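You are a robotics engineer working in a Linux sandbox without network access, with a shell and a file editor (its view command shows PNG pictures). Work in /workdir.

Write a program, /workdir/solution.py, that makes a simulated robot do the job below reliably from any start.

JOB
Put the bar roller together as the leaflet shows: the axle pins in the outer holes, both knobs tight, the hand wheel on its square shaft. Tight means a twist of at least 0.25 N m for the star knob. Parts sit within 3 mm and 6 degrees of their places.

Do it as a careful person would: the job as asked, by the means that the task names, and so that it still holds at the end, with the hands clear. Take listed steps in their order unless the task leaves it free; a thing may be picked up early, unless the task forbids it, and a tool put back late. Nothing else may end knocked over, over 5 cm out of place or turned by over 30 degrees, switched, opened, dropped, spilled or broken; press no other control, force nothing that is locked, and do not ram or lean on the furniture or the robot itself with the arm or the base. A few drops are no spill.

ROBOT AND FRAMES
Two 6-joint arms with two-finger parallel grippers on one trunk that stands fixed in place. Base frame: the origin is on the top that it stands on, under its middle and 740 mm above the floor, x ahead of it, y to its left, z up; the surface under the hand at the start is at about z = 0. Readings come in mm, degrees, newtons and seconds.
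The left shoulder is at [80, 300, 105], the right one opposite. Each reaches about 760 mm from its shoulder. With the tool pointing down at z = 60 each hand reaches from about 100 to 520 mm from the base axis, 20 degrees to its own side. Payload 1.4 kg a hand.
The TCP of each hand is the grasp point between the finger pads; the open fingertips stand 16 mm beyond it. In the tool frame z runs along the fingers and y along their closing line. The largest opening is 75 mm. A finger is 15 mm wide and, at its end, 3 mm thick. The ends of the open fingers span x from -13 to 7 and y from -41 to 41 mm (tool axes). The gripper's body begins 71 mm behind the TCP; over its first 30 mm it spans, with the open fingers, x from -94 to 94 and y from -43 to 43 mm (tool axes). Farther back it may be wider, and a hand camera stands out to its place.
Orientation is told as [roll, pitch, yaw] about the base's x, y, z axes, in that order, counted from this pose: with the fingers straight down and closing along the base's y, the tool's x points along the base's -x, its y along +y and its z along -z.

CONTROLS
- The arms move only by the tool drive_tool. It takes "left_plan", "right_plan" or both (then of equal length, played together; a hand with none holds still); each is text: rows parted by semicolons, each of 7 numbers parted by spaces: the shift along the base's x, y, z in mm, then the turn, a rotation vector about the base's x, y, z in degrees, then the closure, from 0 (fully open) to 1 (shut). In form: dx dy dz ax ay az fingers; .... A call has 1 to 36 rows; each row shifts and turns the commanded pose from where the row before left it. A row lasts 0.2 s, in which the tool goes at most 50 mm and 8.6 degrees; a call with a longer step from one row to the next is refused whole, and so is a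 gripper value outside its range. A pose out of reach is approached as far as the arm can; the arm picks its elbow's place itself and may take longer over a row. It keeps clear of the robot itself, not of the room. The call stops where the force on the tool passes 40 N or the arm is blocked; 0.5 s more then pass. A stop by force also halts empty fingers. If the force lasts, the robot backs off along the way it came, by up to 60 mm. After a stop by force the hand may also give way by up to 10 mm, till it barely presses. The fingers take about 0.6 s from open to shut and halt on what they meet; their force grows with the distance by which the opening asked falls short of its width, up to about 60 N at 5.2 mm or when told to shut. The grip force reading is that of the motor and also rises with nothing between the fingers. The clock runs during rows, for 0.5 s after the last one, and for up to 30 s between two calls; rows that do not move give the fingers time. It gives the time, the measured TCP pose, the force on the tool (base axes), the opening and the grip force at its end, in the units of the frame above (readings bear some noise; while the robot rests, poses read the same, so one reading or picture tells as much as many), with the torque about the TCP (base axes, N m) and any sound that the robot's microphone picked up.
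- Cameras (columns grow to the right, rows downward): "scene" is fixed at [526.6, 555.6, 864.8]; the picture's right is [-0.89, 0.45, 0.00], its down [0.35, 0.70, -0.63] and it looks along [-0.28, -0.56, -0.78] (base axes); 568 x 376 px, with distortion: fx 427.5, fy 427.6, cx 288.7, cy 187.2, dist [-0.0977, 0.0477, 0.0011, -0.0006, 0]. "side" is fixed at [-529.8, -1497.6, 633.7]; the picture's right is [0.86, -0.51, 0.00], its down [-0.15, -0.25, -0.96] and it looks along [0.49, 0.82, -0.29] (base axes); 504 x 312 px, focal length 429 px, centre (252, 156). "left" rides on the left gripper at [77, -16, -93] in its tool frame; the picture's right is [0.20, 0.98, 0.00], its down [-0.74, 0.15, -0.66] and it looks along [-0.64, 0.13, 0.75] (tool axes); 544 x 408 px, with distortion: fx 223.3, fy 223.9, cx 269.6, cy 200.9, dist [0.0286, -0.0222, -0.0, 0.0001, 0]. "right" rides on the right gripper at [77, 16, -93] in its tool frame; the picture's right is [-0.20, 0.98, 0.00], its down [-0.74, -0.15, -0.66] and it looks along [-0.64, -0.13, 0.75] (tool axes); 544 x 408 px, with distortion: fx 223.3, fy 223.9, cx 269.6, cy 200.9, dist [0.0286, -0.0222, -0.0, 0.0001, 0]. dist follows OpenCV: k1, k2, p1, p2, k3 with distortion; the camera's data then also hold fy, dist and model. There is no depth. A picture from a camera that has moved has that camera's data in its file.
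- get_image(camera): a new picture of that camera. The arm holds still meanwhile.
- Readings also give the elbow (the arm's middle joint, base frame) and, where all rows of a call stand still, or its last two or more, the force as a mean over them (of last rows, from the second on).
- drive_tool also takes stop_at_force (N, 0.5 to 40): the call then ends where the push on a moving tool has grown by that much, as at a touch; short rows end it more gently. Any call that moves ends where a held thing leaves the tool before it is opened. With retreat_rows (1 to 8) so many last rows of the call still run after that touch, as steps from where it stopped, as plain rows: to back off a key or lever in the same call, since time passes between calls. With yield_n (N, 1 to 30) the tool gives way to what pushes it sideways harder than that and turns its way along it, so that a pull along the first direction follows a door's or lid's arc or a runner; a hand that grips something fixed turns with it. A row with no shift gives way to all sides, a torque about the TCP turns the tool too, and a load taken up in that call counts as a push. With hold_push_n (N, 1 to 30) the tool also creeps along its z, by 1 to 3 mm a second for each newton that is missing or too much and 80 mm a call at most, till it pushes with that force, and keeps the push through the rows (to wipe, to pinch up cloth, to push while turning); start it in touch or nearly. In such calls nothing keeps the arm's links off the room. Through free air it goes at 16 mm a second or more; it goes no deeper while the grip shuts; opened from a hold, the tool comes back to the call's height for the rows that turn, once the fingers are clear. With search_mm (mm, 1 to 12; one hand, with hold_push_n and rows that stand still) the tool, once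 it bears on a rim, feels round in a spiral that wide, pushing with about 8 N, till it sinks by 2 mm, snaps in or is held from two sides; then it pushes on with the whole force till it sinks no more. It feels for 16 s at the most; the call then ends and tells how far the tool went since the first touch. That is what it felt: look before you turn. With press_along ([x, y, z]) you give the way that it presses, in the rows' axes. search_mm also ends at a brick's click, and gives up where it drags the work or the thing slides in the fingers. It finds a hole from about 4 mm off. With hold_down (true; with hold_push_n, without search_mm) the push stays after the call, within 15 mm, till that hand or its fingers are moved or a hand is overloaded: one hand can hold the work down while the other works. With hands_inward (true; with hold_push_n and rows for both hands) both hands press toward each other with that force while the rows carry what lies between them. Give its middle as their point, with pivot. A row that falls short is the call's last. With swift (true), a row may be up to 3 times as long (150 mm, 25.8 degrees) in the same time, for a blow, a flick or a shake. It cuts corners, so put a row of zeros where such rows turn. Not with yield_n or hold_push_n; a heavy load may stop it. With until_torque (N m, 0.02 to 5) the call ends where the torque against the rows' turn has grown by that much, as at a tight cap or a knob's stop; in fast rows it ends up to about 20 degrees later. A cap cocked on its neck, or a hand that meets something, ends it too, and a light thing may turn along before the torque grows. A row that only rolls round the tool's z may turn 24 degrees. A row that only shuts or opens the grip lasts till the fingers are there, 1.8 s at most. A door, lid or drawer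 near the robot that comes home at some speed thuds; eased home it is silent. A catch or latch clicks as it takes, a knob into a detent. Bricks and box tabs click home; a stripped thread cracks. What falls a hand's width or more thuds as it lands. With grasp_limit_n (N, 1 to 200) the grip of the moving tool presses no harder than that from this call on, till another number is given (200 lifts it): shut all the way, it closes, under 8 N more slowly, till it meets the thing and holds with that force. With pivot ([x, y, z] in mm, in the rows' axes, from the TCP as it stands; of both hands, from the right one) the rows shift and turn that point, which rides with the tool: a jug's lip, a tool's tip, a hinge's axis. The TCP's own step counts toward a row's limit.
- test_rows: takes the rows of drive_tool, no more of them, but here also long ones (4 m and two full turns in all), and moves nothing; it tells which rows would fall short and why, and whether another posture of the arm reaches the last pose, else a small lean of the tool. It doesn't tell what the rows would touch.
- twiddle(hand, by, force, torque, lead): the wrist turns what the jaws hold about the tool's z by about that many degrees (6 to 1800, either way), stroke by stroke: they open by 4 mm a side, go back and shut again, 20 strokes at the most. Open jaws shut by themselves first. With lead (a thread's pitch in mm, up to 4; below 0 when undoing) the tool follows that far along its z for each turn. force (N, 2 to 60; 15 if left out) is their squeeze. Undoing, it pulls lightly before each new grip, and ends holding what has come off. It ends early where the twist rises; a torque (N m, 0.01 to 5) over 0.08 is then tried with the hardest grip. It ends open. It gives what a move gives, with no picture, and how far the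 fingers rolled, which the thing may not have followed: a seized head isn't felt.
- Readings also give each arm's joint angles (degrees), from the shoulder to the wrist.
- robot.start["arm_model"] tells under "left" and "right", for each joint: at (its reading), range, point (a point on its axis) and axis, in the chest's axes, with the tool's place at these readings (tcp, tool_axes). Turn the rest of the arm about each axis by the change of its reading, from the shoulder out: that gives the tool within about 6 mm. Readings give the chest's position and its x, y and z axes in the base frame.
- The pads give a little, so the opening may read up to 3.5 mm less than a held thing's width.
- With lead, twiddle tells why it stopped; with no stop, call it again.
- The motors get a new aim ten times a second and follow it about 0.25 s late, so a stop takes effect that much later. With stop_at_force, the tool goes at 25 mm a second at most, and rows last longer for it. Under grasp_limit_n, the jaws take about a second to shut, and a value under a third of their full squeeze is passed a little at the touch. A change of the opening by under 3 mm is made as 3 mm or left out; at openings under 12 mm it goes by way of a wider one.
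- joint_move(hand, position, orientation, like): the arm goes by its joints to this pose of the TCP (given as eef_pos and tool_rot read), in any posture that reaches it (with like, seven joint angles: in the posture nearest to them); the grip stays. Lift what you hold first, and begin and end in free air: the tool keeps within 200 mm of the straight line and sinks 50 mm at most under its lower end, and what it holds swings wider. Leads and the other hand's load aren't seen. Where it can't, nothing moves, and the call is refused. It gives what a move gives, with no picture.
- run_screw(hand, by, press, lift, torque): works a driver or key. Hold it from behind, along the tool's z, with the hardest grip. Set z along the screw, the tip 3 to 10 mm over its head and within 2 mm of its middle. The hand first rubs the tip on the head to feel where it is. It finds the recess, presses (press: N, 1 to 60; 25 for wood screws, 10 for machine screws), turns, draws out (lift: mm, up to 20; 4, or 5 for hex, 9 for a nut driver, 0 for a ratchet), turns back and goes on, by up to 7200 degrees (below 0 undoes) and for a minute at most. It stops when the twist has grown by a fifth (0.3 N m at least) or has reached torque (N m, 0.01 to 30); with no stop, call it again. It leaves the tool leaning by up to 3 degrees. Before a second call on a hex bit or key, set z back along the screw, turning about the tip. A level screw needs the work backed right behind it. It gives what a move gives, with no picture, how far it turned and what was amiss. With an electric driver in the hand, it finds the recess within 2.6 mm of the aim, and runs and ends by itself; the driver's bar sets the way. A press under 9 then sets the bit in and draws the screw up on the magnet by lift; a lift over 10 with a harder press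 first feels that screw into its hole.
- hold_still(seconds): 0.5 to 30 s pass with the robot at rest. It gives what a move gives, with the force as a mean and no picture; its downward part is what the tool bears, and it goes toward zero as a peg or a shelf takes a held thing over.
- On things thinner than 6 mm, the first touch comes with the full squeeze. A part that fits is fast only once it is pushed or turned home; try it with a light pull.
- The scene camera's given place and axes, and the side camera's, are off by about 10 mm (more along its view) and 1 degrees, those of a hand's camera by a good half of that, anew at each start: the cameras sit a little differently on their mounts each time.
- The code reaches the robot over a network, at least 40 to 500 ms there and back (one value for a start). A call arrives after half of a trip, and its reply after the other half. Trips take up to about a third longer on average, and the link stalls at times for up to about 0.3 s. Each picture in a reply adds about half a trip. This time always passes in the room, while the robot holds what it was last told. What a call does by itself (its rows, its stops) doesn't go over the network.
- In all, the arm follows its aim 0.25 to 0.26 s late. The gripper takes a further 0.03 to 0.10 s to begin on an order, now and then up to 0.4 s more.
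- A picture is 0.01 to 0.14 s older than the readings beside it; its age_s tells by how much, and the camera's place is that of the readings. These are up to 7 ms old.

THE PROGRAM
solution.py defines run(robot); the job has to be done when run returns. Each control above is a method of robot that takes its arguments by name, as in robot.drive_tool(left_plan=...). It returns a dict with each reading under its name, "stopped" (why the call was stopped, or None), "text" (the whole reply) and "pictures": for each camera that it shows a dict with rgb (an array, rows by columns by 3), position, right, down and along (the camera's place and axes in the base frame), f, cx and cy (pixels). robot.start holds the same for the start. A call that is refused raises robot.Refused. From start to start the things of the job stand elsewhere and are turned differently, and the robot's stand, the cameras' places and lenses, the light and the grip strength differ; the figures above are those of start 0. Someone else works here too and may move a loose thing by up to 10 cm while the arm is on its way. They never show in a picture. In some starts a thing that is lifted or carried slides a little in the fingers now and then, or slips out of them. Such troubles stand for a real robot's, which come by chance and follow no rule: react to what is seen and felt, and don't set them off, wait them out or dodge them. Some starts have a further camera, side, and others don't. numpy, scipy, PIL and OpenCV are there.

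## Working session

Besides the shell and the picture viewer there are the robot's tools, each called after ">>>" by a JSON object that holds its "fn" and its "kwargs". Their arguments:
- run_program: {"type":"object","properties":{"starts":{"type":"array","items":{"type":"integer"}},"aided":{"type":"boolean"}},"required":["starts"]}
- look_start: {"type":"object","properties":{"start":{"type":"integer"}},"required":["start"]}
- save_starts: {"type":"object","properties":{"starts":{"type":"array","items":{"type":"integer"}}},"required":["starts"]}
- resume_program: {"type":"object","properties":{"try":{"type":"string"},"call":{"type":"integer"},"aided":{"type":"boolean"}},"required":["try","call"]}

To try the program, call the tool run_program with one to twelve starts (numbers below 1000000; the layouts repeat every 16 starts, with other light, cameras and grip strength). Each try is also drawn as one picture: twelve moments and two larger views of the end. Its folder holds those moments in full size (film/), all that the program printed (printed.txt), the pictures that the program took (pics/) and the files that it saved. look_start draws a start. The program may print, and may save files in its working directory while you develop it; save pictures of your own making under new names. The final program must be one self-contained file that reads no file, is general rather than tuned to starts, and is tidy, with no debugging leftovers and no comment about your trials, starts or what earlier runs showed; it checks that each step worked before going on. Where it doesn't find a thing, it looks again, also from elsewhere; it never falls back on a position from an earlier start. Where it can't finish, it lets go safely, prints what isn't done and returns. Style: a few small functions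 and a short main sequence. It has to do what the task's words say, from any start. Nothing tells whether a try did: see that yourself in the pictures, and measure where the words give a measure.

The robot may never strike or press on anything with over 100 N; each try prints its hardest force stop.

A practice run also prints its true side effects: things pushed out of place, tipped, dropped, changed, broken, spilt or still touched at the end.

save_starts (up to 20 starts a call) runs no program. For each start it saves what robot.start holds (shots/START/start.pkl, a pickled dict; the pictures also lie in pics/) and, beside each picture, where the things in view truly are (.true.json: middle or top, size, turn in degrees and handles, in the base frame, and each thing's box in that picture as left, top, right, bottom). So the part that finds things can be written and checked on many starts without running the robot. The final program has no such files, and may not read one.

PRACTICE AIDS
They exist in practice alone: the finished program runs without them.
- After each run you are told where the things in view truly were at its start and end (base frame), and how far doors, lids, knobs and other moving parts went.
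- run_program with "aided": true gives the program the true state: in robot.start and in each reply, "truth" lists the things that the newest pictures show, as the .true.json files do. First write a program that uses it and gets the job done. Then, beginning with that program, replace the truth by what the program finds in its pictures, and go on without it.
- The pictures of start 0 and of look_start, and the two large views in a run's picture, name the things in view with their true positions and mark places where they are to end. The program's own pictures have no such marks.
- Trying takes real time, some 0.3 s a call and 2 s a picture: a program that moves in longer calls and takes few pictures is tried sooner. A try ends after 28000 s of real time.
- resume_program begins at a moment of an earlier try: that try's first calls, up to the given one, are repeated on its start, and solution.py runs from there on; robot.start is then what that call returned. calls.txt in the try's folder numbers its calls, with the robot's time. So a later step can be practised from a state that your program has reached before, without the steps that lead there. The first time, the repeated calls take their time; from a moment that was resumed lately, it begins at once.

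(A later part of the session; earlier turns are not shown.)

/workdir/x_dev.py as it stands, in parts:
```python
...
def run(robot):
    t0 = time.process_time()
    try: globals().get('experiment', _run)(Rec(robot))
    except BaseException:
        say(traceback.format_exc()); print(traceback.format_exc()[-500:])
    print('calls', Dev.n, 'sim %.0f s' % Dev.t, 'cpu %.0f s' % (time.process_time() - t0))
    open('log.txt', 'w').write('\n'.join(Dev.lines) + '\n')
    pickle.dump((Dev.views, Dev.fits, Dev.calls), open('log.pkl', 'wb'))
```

```bash
cd /workdir && sed -i 's/print(traceback.format_exc()\[-500:\])/print(traceback.format_exc().strip().split("\\n")[-1])/' x_dev.py && cat > lg.sh <<'E'
#!/bin/bash
# lg.sh try from to [grep -v pattern]
awk -v a=$2 -v b=$3 '{n=substr($1,2)+0; if (substr($1,1,1)=="[" && n>=a && n<=b) print}' runs/$1/log.txt | grep -v -E "${4:-zzzz}" | sed -E 's/^\[([0-9]+) [0-9]+s\]/\1/; s/ +/ /g; s/\[ /[/g; s/ \]/]/g; s/-0\. /0 /g; s/\. / /g' | cut -c1-${W:-190}
E
chmod +x lg.sh; ./lg.sh 013_start0 41 90 "base ok"; ./lg.sh 013_start3 40 50 "find"; grep -h "find block" runs/013_start3/log.txt
```

```text
41 grip left 28 -> 28.2 0.1
42 travel left [42.9 -25.5 129.2 68 80.6 -46.4] [182.8 199.8 102.9]
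43 pin ok 0.73/0.3/68 [182.9 198.2 5 -0.2 0.3 -107.6] TRUE 188 198 z5 t0 y-108
44 pin ok 0.79/0.2/68 [182.8 198.2 5.1 -0.2 0.3 -107.6] TRUE 188 198 z5 t0 y-108
45 glide [-1.3 1.9 -1.1] [0.2 0.2 -0.1] F [-1.5, -1.5, 1.7] L
46 glide [-1.9 0.8 -1.5] [0.3 0.3 -0.2] F [-1.3, 1.8, -1.4] L
47 glide [-0.1 0 -0.3] [0.1 0.2 0.1] F [-1.7, 0.5, -1.5] L
48 pin ok 0.76/0.5/68 [182.8 198.3 5.1 -0.1 0.5 -107.6] TRUE 188 198 z5 t0 y-108
49 grip left 0 -> 10.6 60.2
50 pin ok 0.63/0.4/22 H[9.8 0.3 54.4 1 9.9 15.1] B[-127.6 278.1 4.9 0.2 0.2 -108.] TRUE 189 197 z5 t0 y-108
51 glide [-0.1 -0.3 -0.5] [0 -0.1 0.2] F [1.3, 1.5, -3.6] L
52 pin ok 0.84/0.6/52 H[9.5 -0.1 54.5 1.3 9.7 14.9] B[-127.5 277.3 41.9 -0.1 0.1 -107.8] TRUE 189 197 z42 t0 y-108
53 travel left [50.7 29.9 71.5 67.5 86.5 -6.2] [309.1 -12 97.1]
54 pin ok 0.81/0.6/52 H[9.5 0.1 54.3 1.2 9.8 15.] B[-1.6 67.1 41.4 -0.1 0.1 -75.3] TRUE 315 -13 z42 t0 y-75
55 glide [0 -0.5 -0.9] [0 -0.2 -0.] F [-3.8, 4.5, -2.2] L
56 glide [-0.5 -0.4 -1.] [0.2 -0.1 -0.] F [-5.9, 7.4, -3.5] L
57 glide [-0.3 0.5 0.1] [0.1 0.1 -0.] F [-2.2, 2.6, -0.8] L
58 glide [-0.6 0.5 -0.2] [0.1 0.1 -0.] F [6.1, -5.7, 2.3] L
59 glide [-0.4 0.1 0.] [0 0 -0.2] F [-2.5, 3.7, -4.0] L
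60 pin ok 0.84/0.6/52 H[9.6 0.4 54.5 0.9 9.8 15.1] B[-0.3 66.2 37.4 0.2 0 -74.9] TRUE 316 -14 z38 t0 y-75
61 glide [-0.1 1 0.2] [0.1 0.2 0.1] F [2.6, -2.4, 1.7] L
62 glide [-0.7 0.3 -0.9] [-0.1 0.2 0.2] F [3.1, -3.6, 1.2] L
63 glide [0.5 0.1 1.1] [0 0.1 -0.3] F [-2.4, 3.0, -3.6] L
64 pin ok 0.84/1.3/54 H[9.5 -0.6 54.7 1.6 9.8 14.6] B[-0.7 65.2 31.8 -0.5 0.5 -74.4] TRUE 315 -14 z32 t0 y-75
65 glide [-0.8 -0.3 -1.4] [0.2 0.3 -0.] F [4.2, -4.7, 1.5] L
66 glide [0.7 0.7 -1.8] [0.1 0.2 -0.1] F [6.8, -8.3, 1.7] L
67 glide [-0.8 -0.2 -1.1] [0.2 0.2 -0.2] F [-3.6, 4.3, -4.6] L
68 glide [-0.8 -0.4 -4.1] [0.1 0 -0.1] F [4.0, -4.4, 0.4] L
69 glide [-0.9 0.7 -3.8] [0.1 0.2 -0.2] F [-1.3, 1.1, -3.7] L
70 glide [-0.1 0.2 -0.9] [-0.2 0.2 0.1] F [-0.9, 1.5, -3.4] L
71 glide [-0.8 -0.4 1.7] [0.1 -0.1 0.1] F [4.1, -4.7, 2.1] 
72 pin ok 0.84/0.9/36 H[9.3 -0.1 54.3 1.3 9.6 14.8] B[0.4 66.3 25.3 0.2 -0.3 -75.2] TRUE 316 -13 z25 t0 y-75
73 glide [0.4 0.3 -0.6] [0 -0.2 0.] F [-2.8, 3.8, -1.1] 
74 pin ok 0.90/0.9/30 H[9.4 -0.2 54.5 1.3 9.7 14.8] B[0.4 65.7 17.7 -0.1 -0.2 -75.] TRUE 316 -14 z18 t0 y-75
75 glide [-0.7 -0.3 1.3] [-0.1 0.2 -0.1] F [-0.2, 0.6, 1.1] 
76 pin ok 0.88/0.4/23 H[9.8 0.1 54.3 1.2 9.8 15.] B[-0.4 66.3 12.3 0.3 0.1 -75.] TRUE 316 -14 z13 t0 y-75
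78 grip left 21 -> 20.6 0.1
79 pin ok 0.88/0.6/68 B[0 66 11.8 0.3 -0.2 -75.] TRUE 316 -14 z12 t0 y-75
80 glide [0.3 -0.6 -1.4] [0.1 -0.2 0.1] F [-2.7, 3.1, -2.0] 
82 pin ok 0.97/1.1/68 B[0 66 11.8 0.1 -0.2 -75.] TRUE 316 -14 z12 t0 y-75
82 STEP pin (0, -66)
82 plan pin left 2.4 tilt 20
83 grip left 28 -> 27.6 0.1
84 travel left [28.7 -29.3 131.2 75.2 107.9 88.7] [197 238.2 98.9]
85 pin NO 0.54/1.9/68 [196.2 241.4 5.1 0 0 -107.5] TRUE 202 240 z5 t0 y-108
85 Traceback (most recent call last):
40 STEP pin (0, 66)
40 plan pin left 1.3 tilt 10
40 plan pin left 1.3 tilt 10
41 grip left 28 -> 28.3 0.0
42 travel left [25.8 8.9 99.8 61.1 93.5 4.2] [333.2 176.2 97.4]
43 pin NO 0.48/0.6/68 [339.6 171.9 5 0 0.1 -106.9] TRUE 339 171 z5 t0 y-108
43 Traceback (most recent call last):
[40 55s] find block True [ 320.6  109.2   -0.    -0.     0.1 -107. ]
```

```bash
cd /workdir && ls && wc -l src/*.py && cat src/a_head.py src/b_shapes.py src/c_view.py
```

```text
S.py
V.py
ba0.pkl
ba0.py
build.py
bun.py
cal0.pkl
cal0.py
cam.py
cov.py
devlib.py
dims.py
edge.py
exp.py
kfit.py
kin.py
lg.sh
mont.py
pics
pm.py
runs
shots
shots.py
solution.py
src
start0
t1.py
t2.py
t3.py
t4.py
t5.py
t6.py
t7.py
t8.py
t9.py
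v
x_dev.py
x_exp.py
x_survey.py
  152 src/a_head.py
  194 src/b_shapes.py
  157 src/c_view.py
   60 src/d_belief.py
  134 src/e_arm.py
  133 src/f_find.py
   97 src/g_room.py
   55 src/h_plan.py
  118 src/i_work.py
    7 src/z_main.py
 1107 total
"""Assembles the bar roller: pins, idle rollers, drive roller, cover, knobs, hand wheel.

Lengths are in mm. A pose is a 4x4 matrix; a part's frame has its origin under its foot, z up.
Each arm calibrates itself on the machine's base with its hand camera. Parts are found by
colour, measured by fitting their edges, and measured again in the hand before they are set in.
"""
from collections import namedtuple
from functools import cache, cached_property
from itertools import product

import cv2
import numpy as np
from scipy.linalg import block_diag
from scipy.ndimage import gaussian_filter1d
from scipy.spatial import ConvexHull, KDTree
from scipy.spatial.transform import Rotation

inv, norm, rad = np.linalg.inv, np.linalg.norm, np.radians
X, Y, Z = np.eye(3)
dice = np.random.default_rng(0)


class Trouble(Exception):
    """A step did not work."""


# ---------------------------------------------------------------- poses

def turn(axis, angle):
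    """Pose(s) turned by angle (radians, may be an array) about axis 0, 1 or 2."""
    c, s = np.cos(angle), np.sin(angle)
    out = np.zeros(np.shape(angle) + (4, 4))
    i, j = (axis + 1) % 3, (axis + 2) % 3
    out[..., axis, axis] = out[..., 3, 3] = 1
    out[..., i, i], out[..., i, j], out[..., j, i], out[..., j, j] = c, -s, s, c
    return out


def shift(x=0.0, y=0.0, z=0.0):
    out = np.eye(4)
    out[:3, 3] = x, y, z
    return out


def pose_of(step):
    """Pose from a shift and a rotation vector."""
    out = shift(*step[:3])
    out[:3, :3] = cv2.Rodrigues(np.array(step[3:], float))[0]
    return out


def step_of(pose):
    return np.r_[pose[:3, 3], Rotation.from_matrix(pose[:3, :3]).as_rotvec()]


def steps_along(poses):
    """Shifts and rotation vectors (degrees), in the base's axes, from each pose to the next."""
    turns = Rotation.from_matrix(poses[1:, :3, :3] @ poses[:-1, :3, :3].transpose(0, 2, 1))
    return np.c_[np.diff(poses[:, :3, 3], axis=0), turns.as_rotvec(degrees=True)]


def carry(pose, points):
    """Points under a pose; under several poses, one set of points for each."""
    moved = np.asarray(points, float) @ np.swapaxes(pose[..., :3, :3], -1, -2)
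    return moved + (pose[:3, 3] if pose.ndim == 2 else pose[..., None, :3, 3])


def unit(v):
    return v / (norm(v, axis=-1, keepdims=True) + 1e-12)


def wrap(angle, period=2 * np.pi):
    return (angle + period / 2) % period - period / 2


def yaw_of(pose):
    return np.arctan2(pose[1, 0], pose[0, 0])


def lean_of(pose):
    """Degrees between a pose's z and the vertical."""
    return np.degrees(np.arccos(np.clip(pose[2, 2], -1, 1)))


def spread(*sigmas):
    """Covariance from three deviations in mm and three in degrees."""
    return np.diag(np.r_[sigmas[:3], rad(sigmas[3:])] ** 2)


def slopes(function, at, h=1e-4):
    """Value and Jacobian of a vector function."""
    value = function(at)
    return value, np.array([(function(at + d) - value) / h for d in h * np.eye(len(at))]).T


DOWN = turn(1, np.pi)


class Chain:
    """Closed-form kinematics of one arm, from the robot's own arm model."""

    def __init__(self, start, hand):
        model, used = start["arm_model"][hand], [0, 1, 3, 4, 5, 6]
        q = rad(model["at"])[used]
        point = np.array(model["point"])[used] + [0, 0, start["chest position"][2]]
        axis = np.array(model["axis"])[used]
        tcp = np.array(model["tcp"]) + [0, 0, start["chest position"][2]]
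        self.low, self.high = rad(model["range"])[used].T
        self.sign = np.sign(axis[0, 2])
        self.foot = np.array([*point[0, :2], point[1, 2]])
        self.shoulder = norm(point[1, :2] - point[0, :2])
        self.upper, self.fore = norm(point[2] - point[1]), norm(point[3] - point[2])
        self.bend = np.arccos((point[3] - point[2])[2] / self.fore) - q[1] - q[2]
        wrist = point[4] + axis[4] * (axis[4] @ (point[5] - point[4]))
        self.neck = norm(wrist - point[3])
        self.tip = DOWN @ shift(*(np.array(model["tool_axes"]) @ (tcp - wrist)))

    def links(self, q):
        """Frames of the upper arm, forearm, wrist and tool for joint angles (..., 6)."""
        q = np.moveaxis(np.asarray(q), -1, 0)
        upper = shift(*self.foot) @ turn(2, self.sign * q[0]) @ shift(self.shoulder) @ turn(1, q[1])
        fore = upper @ shift(z=self.upper) @ turn(1, q[2] + self.bend)
        wrist = fore @ shift(z=self.fore) @ turn(1, q[3] - self.bend - np.pi) @ shift(z=-self.neck)
        tool = wrist @ turn(0, self.sign * (np.pi / 2 - q[4])) @ turn(2, -self.sign * q[5])
        return upper, fore, wrist, tool @ self.tip

    def tool(self, q):
        return self.links(q)[3]

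    def joints(self, tool):
        """Joint angles for tool pose(s); NaN where out of reach."""
        wrist = tool @ inv(self.tip)
        d = wrist[..., :3, 3] - self.foot
        azimuth = np.arctan2(d[..., 1], d[..., 0])
        m = turn(2, -azimuth) @ wrist
        pitch = np.arctan2(m[..., 0, 2], m[..., 2, 2])
        side = -np.arcsin(np.clip(m[..., 1, 2], -1, 1))
        roll = np.arctan2(m[..., 1, 0], m[..., 1, 1])
        r = np.hypot(d[..., 0], d[..., 1]) - self.shoulder + self.neck * np.sin(pitch)
        z = d[..., 2] + self.neck * np.cos(pitch)
        cosine = (r * r + z * z - self.upper ** 2 - self.fore ** 2) / (2 * self.upper * self.fore)
        elbow = np.arccos(np.where(np.abs(cosine) < 1, cosine, np.nan))
        lift = np.arctan2(r, z) - np.arctan2(self.fore * np.sin(elbow), self.upper + self.fore * cosine)
        return np.stack([self.sign * azimuth, lift, elbow - self.bend,
                         wrap(np.pi + pitch - lift - elbow + self.bend),
                         np.pi / 2 - self.sign * side, -self.sign * roll], -1)

    def margin(self, q):
        """Degrees to the nearest joint limit; negative where out of reach."""
        return np.degrees(np.nan_to_num(np.minimum(q - self.low, self.high - q), nan=-1).min(-1))



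# ---------------------------------------------------------------- shapes

RED, YELLOW, BLUE, GREY, WOOD, DARK, WHITE = range(7)
ANY, HOLE = 0, 1


def circle(r, z, n=16, at=(0, 0)):
    a = (np.arange(n) + 0.5) * 2 * np.pi / n
    return np.c_[at[0] + r * np.cos(a), at[1] + r * np.sin(a), np.full(n, z)]


class Shape:
    """Convex solids, for occlusion and clearance, and edge samples, for fitting.

    An edge sample holds a point, its tangent, a radius and a kind. With a radius it stands for
    the outline of a round bar, on the side given by the radius' sign.
    """

    def __init__(self):
        self.solids, self.holes, self.edges = [], [], np.zeros((0, 8))

    def solid(self, corners, colour):
        corners = np.array(corners, float)
        planes = np.unique(ConvexHull(corners).equations.round(5), axis=0)
        self.solids.append((corners, planes, colour))
        return self

    def line(self, corners, radius=0, step=3.0):
        corners = np.array(corners, float)
        for a, b in zip(corners, corners[1:]):
            n = max(1, int(norm(b - a) / step + 0.37))
            points = a + (np.arange(n)[:, None] + 0.5) / n * (b - a)
            for r in {radius, -radius}:
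                self.edges = np.r_[self.edges, np.c_[points, np.tile([*unit(b - a), r, ANY], (n, 1))]]
        return self

    def ring(self, r, z, at=(0, 0), radius=0, kind=ANY):
        points = circle(r, z, max(20, int(2.1 * r + 0.37)), at)
        tangents = unit(np.cross(Z, points - [*at, z]))
        for side in {radius, -radius}:
            self.edges = np.r_[self.edges, np.c_[points, tangents, np.tile([side, kind], (len(points), 1))]]
        return self

    def hole(self, r, z, at=(0, 0)):
        self.holes.append((r, z, at))
        return self.ring(r, z, at, kind=HOLE)

    def bar(self, r, z0, z1, colour, at=(0, 0), rims=(0, 1)):
        for k in rims:
            self.ring(r, (z0, z1)[k], at)
        self.line([[*at, z0], [*at, z1]], radius=r, step=2.0)
        return self.solid(np.r_[circle(r, z0, at=at), circle(r, z1, at=at)], colour)

    def box(self, x0, x1, y0, y1, z0, z1, colour, rims=(0, 1), step=4.0):
        outline = [(x0, y0), (x1, y0), (x1, y1), (x0, y1), (x0, y0)]
        for k in rims:
            self.line([(*p, (z0, z1)[k]) for p in outline], step=step)
        for p in outline[:4] if 0 in rims else ():
            self.line([(*p, z0), (*p, z1)], step=step)
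        return self.solid([(*p, z) for p in outline[:4] for z in (z0, z1)], colour)

    @cached_property
    def skin(self):
        """Points all over the surface, at most about 8 mm apart."""
        points = [corners for corners, _, _ in self.solids]
        for corners, _, _ in self.solids:
            for a, b, c in corners[ConvexHull(corners).simplices]:
                n = int(max(norm(b - a), norm(c - a), norm(c - b)) / 7) + 1
                i, j = np.triu_indices(n + 1)
                points.append(a + np.outer(i, b - c) / n + np.outer(j, c - a) / n)
        points = np.concatenate(points)
        return points[np.unique(np.rint(points / 6), axis=0, return_index=True)[1]]

    def holds(self, points, grow, colour=None):
        """Which points (own frame) lie in a solid (of that colour), grown by so much."""
        return np.any([(points @ p[:, :3].T + p[:, 3]).max(-1) < grow
                       for _, p, c in self.solids if colour in (None, c)], 0)

    def hides(self, points, eye, grow):
        """Which points (own frame) lie behind a solid, grown by so much, as seen from eye."""
        hidden = np.zeros(len(points), bool)
        for _, planes, _ in self.solids:
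            height = points @ planes[:, :3].T + planes[:, 3] - grow
            climb = (eye - points) @ planes[:, :3].T
            t = -height / np.where(np.abs(climb) < 1e-9, 1e-9, climb)
            enter, leave = np.where(climb < 0, t, 0).max(1), np.where(climb < 0, 1, t).min(1)
            hidden |= np.maximum(enter, 0) < np.minimum(leave, 1)
        return hidden

    def outline(self, eye):
        """Points, tangents and kinds of the edge samples that are in sight from eye."""
        points, tangents, r, kind = self.edges[:, :3], self.edges[:, 3:6], self.edges[:, 6:7], self.edges[:, 7]
        across = np.cross(tangents, eye - points)
        ratio = np.clip(np.abs(r) / (norm(across, axis=1, keepdims=True) + 1e-9), 0, 1)
        points = points + r * np.sqrt(1 - ratio ** 2) * unit(across) \
            + np.abs(r) * ratio * unit(np.cross(across, tangents))
        seen = ~self.hides(points, eye, -0.25)
        return points[seen], tangents[seen], kind[seen]


PIN_HOLES, DRIVE_HOLE, STUDS = [(0, 66), (0, -66)], (52, 0), [(56, 76), (56, -76)]


def square(half, z):
    return circle(half * 2 ** 0.5, z, 4)[[0, 1, 2, 3, 0]]


def base_shape():
    shape = Shape().box(-26.1, 78.1, -96.1, 96.1, 11, 28, BLUE, rims=(1,)).box(-30, 82, -125, 125, 1.2, 11, BLUE)
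    for at in (*PIN_HOLES, (0, 40), (0, -40), DRIVE_HOLE):
        shape.hole(6.3, 28, at)
    for at in STUDS:
        shape.bar(8.9, 28, 60, GREY, at).bar(3.9, 60, 74, GREY, at, rims=()).ring(2.9, 75.6, at)
    return shape


def pin_shape():
    shape = Shape().bar(5.95, 2.5, 65.5, GREY, rims=(0,)).ring(4.2, 68).ring(4.2, 0)
    return shape.solid(np.r_[circle(4.2, 0), circle(5.9, 2.5), circle(5.9, 65.5), circle(4.2, 68)], GREY)


def spool(shape, z, colour):
    return shape.bar(21.9, z, z + 6, colour).bar(19.4, z + 8, z + 22, colour).bar(21.9, z + 24, z + 30, colour) \
        .solid(np.r_[circle(19.4, z + 6), circle(19.4, z + 24)], colour)


def drive_shape():
    shape = spool(Shape().bar(5.9, 1.5, 15, GREY, rims=(0,)), 15, YELLOW).bar(7.45, 45, 81, GREY)
    shape.box(-4.8, 4.8, -4.8, 4.8, 81, 98, GREY, rims=(0,), step=1.5).line(square(3.5, 101), step=1.2)
    return shape.solid(np.r_[square(4.8, 98), square(3.5, 101)], GREY)


def cover_shape():
    shape = Shape().box(-18, 72, -94, 94, 0, 8, GREY, rims=(1,)).box(8.4, 21.4, -20.5, 20.5, 8, 29.5, DARK, step=2.5)
    for at in (*PIN_HOLES, (0, 40), (0, -40)):
        shape.hole(6.75, 8, at)
    return shape.hole(8.25, 8, DRIVE_HOLE).hole(4.7, 8, STUDS[0]).hole(4.7, 8, STUDS[1])


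def knob_shape():
    a = rad(np.arange(-24, 337, 6))
    star = (16.95 + 2.2 * np.cos(5 * a))[:, None] * np.c_[np.cos(a), np.sin(a), 0 * a]
    shape = Shape().bar(9.5, 0, 10.4, YELLOW, rims=(0,)).line(star + 22 * Z).line(star + 10.4 * Z)
    for k in range(0, 60, 12):
        shape.solid([p + z * Z for p in (*star[k:k + 9], 0 * Z) for z in (10.4, 22)], RED)
    return shape.solid(np.r_[circle(14.7, 10.4), circle(14.7, 22)], RED)


def wheel_shape():
    shape = Shape().ring(59.7, 20, radius=6.6).bar(14.4, 1.4, 24, YELLOW).line(square(5.55, 24), step=1.5)
    section = circle(1, 0, 8)[:, [0, 2, 1]]
    for k in range(4):
        ends = carry(turn(2, k * np.pi / 2), [(0, 14, 15), (0, 54, 19.5)])
        shape.line(ends, radius=4, step=2)
        shape.solid((ends[:, None] + carry(turn(2, k * np.pi / 2), 4 * section)).reshape(-1, 3), YELLOW)
    for k in range(20):
        ends = [carry(turn(2, (k + j) * np.pi / 10), 6.4 * section + [60, 0, 20]) for j in (0, 1)]
        shape.solid(np.concatenate(ends), YELLOW)
    return shape


def leaflet_shape():
    sheet = [(0, -210, 2), (0, 210, 2), (149, 210, 261), (149, -210, 261)]
    shape = Shape().line(sheet + sheet[:1], step=8).box(20, 36, -165, -105, 40, 48, YELLOW, rims=())
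    for colour, profile in ((WHITE, [(0, 0), (0, 2), (50, 89), (50, 0)]),
                            (GREY, [(50, 0), (50, 89), (149, 261), (193, 0)])):
        shape.solid([(x, y, z) for x, z in profile for y in (-210, 210)], colour)
    return shape


@cache
def gripper_shape(opening):
    """The gripper in the tool frame."""
    profile = [(14.7, -5.5, 2.45, 2), (7, -12.3, 4.05, 2), (-1, -19, 5.5, 2), (-10, -25, 6.8, 3),
               (-25, -35.4, 12.6, 8), (-42, -52, 19.8, 18), (-58, -100, 29, 38), (-72, -100, 29, 38)]
    shape = Shape().box(-96, 8, -45, 45, -92, -66, DARK, rims=())
    for side in (1, -1):
        inner = side * opening / 2
        levels = [[(5.75, inner + side * thick, z), (far, inner, z), (5.75, inner, z), (far, inner + side * flare, z)]
                  for z, far, thick, flare in profile]
        shape.line([level[0] for level in levels[:6]], step=1.5).line([level[1] for level in levels[:5]], step=1.5)
        shape.line([levels[0][k] for k in (1, 2, 0)], step=0.7)
        for low, high in zip(levels, levels[1:]):
            shape.solid(low + high, DARK)
    return shape


CAMERA = Shape().box(66, 106, -34, 34, -128, -88, DARK).box(0, 66, -16, 16, -128, -110, DARK)
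SHAPES = {"base": base_shape(), "leaflet": leaflet_shape(), "pin": pin_shape(), "cover": cover_shape(),
          "block": Shape().box(-90, 90, -30, 30, 0, 22, WOOD, rims=(1,)).hole(7, 22, (45, 0)),
          "idle roller": spool(Shape(), 0, GREY).hole(6.4, 30), "drive roller": drive_shape(),
          "knob": knob_shape(), "wheel": wheel_shape()}


# ---------------------------------------------------------------- pictures

class View:
    """One picture with its lens. Poses given to its methods are in the camera's frame.

    A blocker is a shape that may hide things, its pose, and the margin to leave round it.
    """

    def __init__(self, picture):
        self.arm = self.q = self.gripper = None
        self.rgb = np.asarray(picture["rgb"])
        self.size = np.array(self.rgb.shape[1::-1])
        self.focal = np.array([picture["f"], picture.get("fy", picture["f"])])
        self.middle = np.array([picture["cx"], picture["cy"]])
        self.dist = np.array(picture.get("dist", np.zeros(5)), float)
        self.told = shift(*picture["position"])
        axes = np.array([picture["right"], picture["down"], picture["along"]]).T
        self.told[:3, :3] = Rotation.from_matrix(axes).as_matrix()

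    @cached_property
    def light(self):
        return cv2.GaussianBlur((self.rgb.astype(np.float32) / 255) ** 2.2, (0, 0), 0.6)

    @cached_property
    def grain(self):
        """Strength and doubled angle of the edge at each pixel, as a 2-vector."""
        tone = np.log(cv2.GaussianBlur(self.light, (0, 0), 0.8) + 0.01)
        tone = 2.5 * tone - 1.5 * tone.mean(2, keepdims=True)
        gy, gx = np.gradient(tone, axis=(0, 1))
        doubled = np.dstack([(gx * gx - gy * gy).mean(2), (2 * gx * gy).mean(2)])
        return doubled / ((gx * gx + gy * gy).mean(2, keepdims=True) + 0.06 ** 2)

    @cached_property
    def tone(self):
        """Log brightness, and the log ratios of red and of blue to green."""
        r, g, b = np.moveaxis(np.log(cv2.GaussianBlur(self.rgb.astype(np.float32), (0, 0), 1) + 4), 2, 0)
        return np.dstack([(r + g + b) / 3, r - g, b - g])

    @cached_property
    def colours(self):
        """How much each pixel is of each colour, judged against the table's tone in this camera."""
        bright, red, blue = np.moveaxis(self.tone - self.arm.table_tone, 2, 0)
        over = lambda value, low, high: np.clip((value - low) / (high - low), 0, 1)
        grey = over(blue - red, 0.1, 0.2) * over(blue - red, 0.75, 0.55)
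        dark = over(cv2.morphologyEx(bright, cv2.MORPH_BLACKHAT, np.ones((25, 25))), 0.3, 0.7)
        return np.float32([over(red + 0.4 * blue, 0.2, 0.4), over(-blue - red, 0.15, 0.35), over(blue - red, 0.5, 0.75),
                          grey, over(red - blue, 0.05, 0.15) * over(red - blue, 0.55, 0.4), dark,
                          over(blue - red, 0.05, 0.13)])

    def shadow(self, blockers):
        """1 where the picture is free of the blockers, else 0."""
        free = np.ones(self.rgb.shape[:2], np.uint8)
        for shape, pose, _ in blockers:
            for corners, _, _ in shape.solids:
                spots = carry(pose, corners)
                if (spots[:, 2] > 5).sum() > 2:
                    cv2.fillConvexPoly(free, cv2.convexHull(self.pixels(spots[spots[:, 2] > 5]).astype(np.int32)), 0)
        return cv2.erode(free, np.ones((5, 5))).astype(np.float32)

    def pixels(self, points):
        k1, k2, p1, p2, k3 = self.dist
        x, y = np.moveaxis(points[..., :2] / np.maximum(points[..., 2:], 1), -1, 0)
        r2 = np.minimum(x * x + y * y, 3)
        gain = 1 + r2 * (k1 + r2 * (k2 + r2 * k3))
        return np.stack([x * gain + 2 * p1 * x * y + p2 * r2, y * gain + 2 * p2 * x * y + p1 * r2], -1) \
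            * self.focal + self.middle

    def inside(self, pixels, border=4):
        return ((pixels > border) & (pixels < self.size - 1 - border)).all(-1)

    def samples(self, shape, pose, blockers):
        """The shape's edge samples in sight: points, pixels, normals, and for holes which side is out."""
        points, tangents, kind = shape.outline(inv(pose)[:3, 3])
        spots = carry(pose, points)
        seen = self.inside(self.pixels(spots)) & (spots[:, 2] > 20)
        for other, place, grow in blockers:
            seen[seen] = ~other.hides(carry(inv(place), spots[seen]), inv(place)[:3, 3], grow)
        points, tangents, pixels = points[seen], tangents[seen], self.pixels(spots[seen])
        along = unit(self.pixels(carry(pose, points + 0.1 * tangents)) - pixels)
        normals = np.c_[along[:, 1], -along[:, 0]]
        outward = self.pixels(carry(pose, points + 0.1 * np.cross(tangents, Z))) - pixels
        return points, pixels, normals, np.sign((outward * normals).sum(1)) * (kind[seen] == HOLE)

    def steps(self, pixels, normals, outward, reach):
        """Offsets and strengths of the steps in colour met along each normal."""
        s = np.arange(-reach - 3, reach + 3.1, 0.5)
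        profile = 0
        for k in (-1, 0, 1):
            grid = (pixels + k * normals[:, ::-1] * [1, -1])[:, None] + s[:, None] * normals[:, None]
            profile = profile + lookup(self.light, grid, cv2.BORDER_REPLICATE) / 3
        slope = gaussian_filter1d(profile, 1.2, axis=1, order=1, mode="nearest")
        chroma = slope - slope.sum(2, keepdims=True) * profile / (profile.sum(2, keepdims=True) + 1e-4)
        step = np.where(outward[:, None], slope.mean(2) * outward[:, None],
                        np.hypot(slope.mean(2), 1.5 * norm(chroma, axis=2)))
        before, top, after = step[:, :-2], step[:, 1:-1], step[:, 2:]
        peak = (top > before) & (top >= after) & (np.abs(s[1:-1]) <= reach)
        offsets = s[1:-1] + 0.25 * (before - after) / np.minimum(before - 2 * top + after, -1e-9)
        contrast = top / (profile.mean(2)[:, 1:-1] + 0.004) ** 0.6
        return offsets, np.where(peak, np.clip((contrast - 0.008) / 0.03, 0, 1) + np.clip(contrast, 0, 0.3), 0)

    def rough(self, points, normals, pose, doubt):
        """Of the poses that the doubt allows, the one that lays most samples along edges."""
        points, (nx, ny) = points[::len(points) // 100 + 1], normals[::len(points) // 100 + 1].T
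        doubled = np.c_[nx * nx - ny * ny, 2 * nx * ny]
        moves = slopes(lambda d: self.pixels(carry(pose @ pose_of(d), points)).ravel(), np.zeros(6))[1]
        metric, prior = moves.T @ moves / len(points), inv(doubt)
        scatter = np.sqrt(np.trace(metric @ doubt))
        tries, scope = np.zeros((1, 6)), 2 * doubt
        for blur in (6, 4, 3, 2, 1.3):
            if blur > scatter:
                continue
            count = 1000 if len(tries) > 1 else int(np.clip(100 * scatter ** 2 / blur, 500, 8000))
            tries = np.r_[tries, tries[dice.integers(len(tries), size=count)]
                          + dice.normal(size=(count, 6)) @ np.linalg.cholesky(scope).T]
            turned = points @ Rotation.from_rotvec(tries[:, 3:]).as_matrix().transpose(0, 2, 1)
            grain = lookup(cv2.GaussianBlur(self.grain, (0, 0), blur) * np.hypot(1, blur / 1.5),
                           self.pixels(carry(pose, turned + tries[:, None, :3])))
            score = (grain * doubled).sum(2).mean(1) - 0.006 * ((tries @ prior) * tries).sum(1)
            tries, scope = tries[np.argsort(-score)[:25]], inv(prior + metric / (0.7 * blur) ** 2)
        return pose @ pose_of(tries[0])

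    def fit(self, shape, expected, doubt, blockers=()):
        """Fits a shape's edges, given its expected pose and the covariance of that (own frame).

        Returns a Fit, or None if too little of the shape is in sight.
        """
        prior, pose = inv(doubt), expected
        for reach, widths in ((0, ()), (5, (2.5, 1.8, 1.3, 1)), (3, (1.2, 0.8, 0.6, 0.6))):
            points, pixels, normals, outward = self.samples(shape, pose, blockers)
            if len(points) < 12:
                return None
            if not reach:
                pose = self.rough(points, normals, pose, doubt)
                continue
            offsets, strength = self.steps(pixels, normals, outward, reach)
            across = lambda p: ((self.pixels(carry(p, points)) - pixels) * normals).sum(1)
            jacobian = slopes(lambda d: across(pose @ pose_of(d)), np.zeros(6))[1]
            for width in np.repeat(widths, 2):
                miss = offsets - across(pose)[:, None]
                pull = strength * np.exp(-0.5 * (miss / width) ** 2)
                weight, miss = np.minimum(pull.max(1), 1), miss[np.arange(len(points)), pull.argmax(1)]
                information = jacobian.T @ (weight[:, None] * jacobian)
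                gradient = jacobian.T @ (weight * miss) - prior @ step_of(inv(expected) @ pose)
                pose = pose @ pose_of(np.linalg.solve(information + prior, gradient))
        away = step_of(inv(expected) @ pose)
        return Fit(pose, information, prior @ away, np.sqrt(away @ prior @ away), weight.mean(), len(points))


# A fitted pose, the picture's information on it and pull away from the expected pose, how many
# deviations lie between the two, the share of edge samples that agree, and their number.
Fit = namedtuple("Fit", "pose information pull surprise support count")


def lookup(image, pixels, border=cv2.BORDER_CONSTANT):
    return cv2.remap(image, np.clip(pixels, -99, 9999).astype(np.float32), None, cv2.INTER_LINEAR, borderMode=border)
```

```bash
cd /workdir && cat src/d_belief.py src/e_arm.py
```

```text
# ---------------------------------------------------------------- what is known

FIT_ERROR = spread(0.12, 0.12, 0.12, 0.06, 0.06, 0.06)


class Belief:
    """The arms' errors and the things' poses as one Gaussian, in blocks of six numbers."""

    def __init__(self):
        self.mean, self.cov = np.zeros(0), np.zeros((0, 0))

    def block(self, doubt):
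        self.mean, self.cov = np.r_[self.mean, np.zeros(6)], block_diag(self.cov, doubt)
        return slice(len(self.mean) - 6, len(self.mean))

    def fade(self, block, keep, doubt):
        """Keeps only a share of what is known of a block."""
        self.mean[block] *= keep
        self.cov[block] *= keep
        self.cov[:, block] *= keep
        self.cov[block, block] += (1 - keep ** 2) * doubt

    def doubt(self, pose):
        """Covariance of a pose that is a function of the state, in its own frame."""
        back = inv(pose(self.mean))
        jacobian = slopes(lambda x: step_of(back @ pose(x)), self.mean)[1]
        return jacobian @ self.cov @ jacobian.T + FIT_ERROR

    def learn(self, pose, fit):
        """Takes in a fit of a pose that is a function of the state (iterated Kalman update)."""
        back, state = inv(fit.pose), self.mean
        for _ in range(2):
            miss, jacobian = slopes(lambda x: step_of(back @ pose(x)), state)
            doubt = jacobian @ self.cov @ jacobian.T + FIT_ERROR
            gain = self.cov @ jacobian.T @ inv(np.eye(6) + fit.information @ doubt)
            state = self.mean + gain @ (fit.pull - fit.information @ (miss + jacobian @ (self.mean - state)))
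        cov = self.cov - gain @ fit.information @ jacobian @ self.cov
        self.mean, self.cov = state, (cov + cov.T) / 2


class Thing:
    """A thing whose pose is known relative to the table, to another thing or to a hand."""

    def __init__(self, belief, kind):
        self.belief, self.kind, self.shape = belief, kind, SHAPES.get(kind)
        self.block, self.known = belief.block(np.zeros((6, 6))), False
        self.parent = self.pivot = self.offset = None

    def put(self, pose, doubt, parent=None, pivot=None):
        """Sets the pose anew; the doubt is in the parent's axes, about the pivot or the thing's origin."""
        self.pivot = shift(*(pose[:3, 3] if pivot is None else pivot))
        self.parent, self.offset, self.known = parent, inv(self.pivot) @ pose, True
        self.belief.fade(self.block, 0, doubt)

    def pose(self, state=None):
        state = self.belief.mean if state is None else state
        own = self.pivot @ pose_of(state[self.block]) @ self.offset
        return self.parent.pose(state) @ own if self.parent else own


# ---------------------------------------------------------------- arms

PLAY = np.diag(rad([0.12, 0.12, 0.12, 0.15, 0.15, 0.12]) ** 2)


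class Arm:
    """One arm: its readings, its calibration and its moves."""

    def __init__(self, robot, belief, hand):
        self.robot, self.belief, self.hand = robot, belief, hand
        self.chain = Chain(robot.start, hand)
        self.error = belief.block(np.eye(6) * rad(1.5) ** 2)
        self.play = belief.block(PLAY)
        self.mount_error = belief.block(spread(5, 5, 5, 0.4, 0.4, 0.4))
        self.reply, self.table_tone = robot.start, None
        self.q = self.aim = self.played = self.chain.joints(self.told())
        self.lead = np.outer([-1, 1], rad([0.2, 0.45, 0.5, 0.45, 0.45, 0.4]))
        self.closure, self.load = 0.0, None
        self.mount = inv(self.told()) @ View(robot.start["pictures"][hand]).told

    def told(self):
        """The tool's pose as the robot last read it."""
        pose = shift(*self.reply[self.hand + "_eef_pos"])
        pose[:3, :3] = Rotation.from_euler("xyz", self.reply[self.hand + "_tool_rot"], degrees=True).as_matrix()
        return pose @ DOWN

    def pose(self, state=None, q=None):
        """The tool's true pose, now or at the joint readings q."""
        state = self.belief.mean if state is None else state
        return self.chain.tool((self.q if q is None else q) + state[self.error] + state[self.play])

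    def lens(self, state=None):
        """The camera's true pose in the tool frame."""
        state = self.belief.mean if state is None else state
        return self.mount @ pose_of(state[self.mount_error])

    def note(self, q):
        """Turns to another posture; the farther it is from the last, the less the old play counts."""
        self.belief.fade(self.play, np.exp(-norm(q - self.played) / rad(25)), PLAY)
        self.played = q

    @property
    def opening(self):
        return self.reply[self.hand + "_opening"]

    def joints(self, tool):
        """The joint readings at which the tool truly has this pose (or these poses)."""
        return self.chain.joints(tool) - self.belief.mean[self.error] - self.belief.mean[self.play]

    def take(self, reply):
        self.reply = reply
        self.q = self.chain.joints(self.told())
        self.note(self.q)

    def rows(self, path, speed):
        """Rows that carry the command through these joint angles, at so many mm a row."""
        poses = [self.chain.tool(self.aim)]
        for a, b in zip([self.aim, *path], path):
            fine = steps_along(self.chain.tool(np.linspace(a, b, 11)))
            count = 10 * max(norm(fine[:, :3], axis=1).max() / speed, norm(fine[:, 3:], axis=1).max() / 7.5)
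            poses += list(self.chain.tool(np.linspace(a, b, int(count) + 2)[1:]))
        return steps_along(np.array(poses))

    def drive(self, path, speed=35, rest=0, **options):
        """Sends the command through these joint angles. Returns why it was stopped, if it was."""
        rows = np.r_[self.rows(path, speed), np.zeros((rest, 6))]
        for first in range(0, len(rows), 36):
            plan = ";".join(" ".join(f"{v:.4f}" for v in (*row, self.closure)) for row in rows[first:first + 36])
            self.take(self.robot.drive_tool(**{self.hand + "_plan": plan}, **options))
            if self.reply["stopped"]:
                self.aim = self.q
                return self.reply["stopped"]
        self.aim = path[-1]
        return None

    def rebase(self):
        """In free air: makes sure that the robot's command is where this program takes it to be."""
        pose = self.chain.tool(self.aim)
        angles = Rotation.from_matrix((pose @ DOWN)[:3, :3]).as_euler("xyz", degrees=True)
        self.take(self.robot.joint_move(hand=self.hand, position=pose[:3, 3].tolist(), orientation=angles.tolist()))

    def grip(self, opening, **options):
        self.closure = float(np.clip(1 - opening / 75, 0, 1))
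        self.drive([self.aim], **options)

    def glide(self, goal, speed=12, learn=True, **options):
        """Moves the tool along a straight line, leading each joint by its friction."""
        before, here = self.q, self.pose()
        step = step_of(inv(here) @ goal)
        parts = np.linspace(0, 1, int(norm(step[:3]) / 15) + 2)
        path = self.joints(np.array([here @ pose_of(part * step) for part in parts]))
        if not np.isfinite(path).all():
            raise Trouble("a pose is out of reach")
        moving, upward = np.abs(path[-1] - before) > rad(0.02), np.diff(path, axis=0) > 0
        aims = np.where(moving, path[1:] + np.where(upward, self.lead[1], self.lead[0]), self.aim)
        stopped = self.drive(list(np.clip(aims, self.chain.low + 0.005, self.chain.high - 0.005)), speed, **options)
        if learn and not stopped:
            side, joint = upward[-1].astype(int), np.arange(6)
            rate = np.clip(np.abs(path[-1] - before) / rad(1), 0.25, 0.5) * moving
            self.lead[side, joint] += rate * np.clip(self.aim - self.q - self.lead[side, joint], -0.01, 0.01)
        return stopped

    def settle(self, goal, point=(0, 0, 0), within=0.5):
        """Glides until a point of the tool is where the goal puts it; its height counts less."""
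        for attempt in range(8):
            miss = carry(self.pose(), point) - carry(goal, point)
            off = max(norm(miss[:2]), abs(miss[2]) / 4, 50 * norm(step_of(inv(goal) @ self.pose())[3:]))
            if off < within * (1 + attempt / 10):
                break
            self.glide(goal)

    def view(self, picture):
        view = View(picture)
        view.arm, view.q = self, self.chain.joints(view.told @ inv(self.mount))
        view.gripper = gripper_shape(round(self.opening))
        self.note(view.q)
        return view

    def look(self):
        return self.view(self.robot.get_image(camera=self.hand)["pictures"][self.hand])

    def learn_camera(self, views):
        """Learns the camera's place from the fingers in these pictures, and the table's colour."""
        fingers, tones = lambda x: inv(self.lens(x)), []
        for view in views:
            fit = view.fit(view.gripper, fingers(self.belief.mean), self.belief.doubt(fingers))
            if fit and fit.support > 0.55 and fit.surprise < 5:
                self.belief.learn(fingers, fit)
            pixels = view.pixels(carry(inv(view.told), GRID[48:170:4, 90:420:4]))
            column, row = pixels[view.inside(pixels) & (pixels[..., 1] < 140)].astype(int).T
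            tones.append(view.tone[row, column])
        self.table_tone = np.median(np.concatenate(tones), 0)
```

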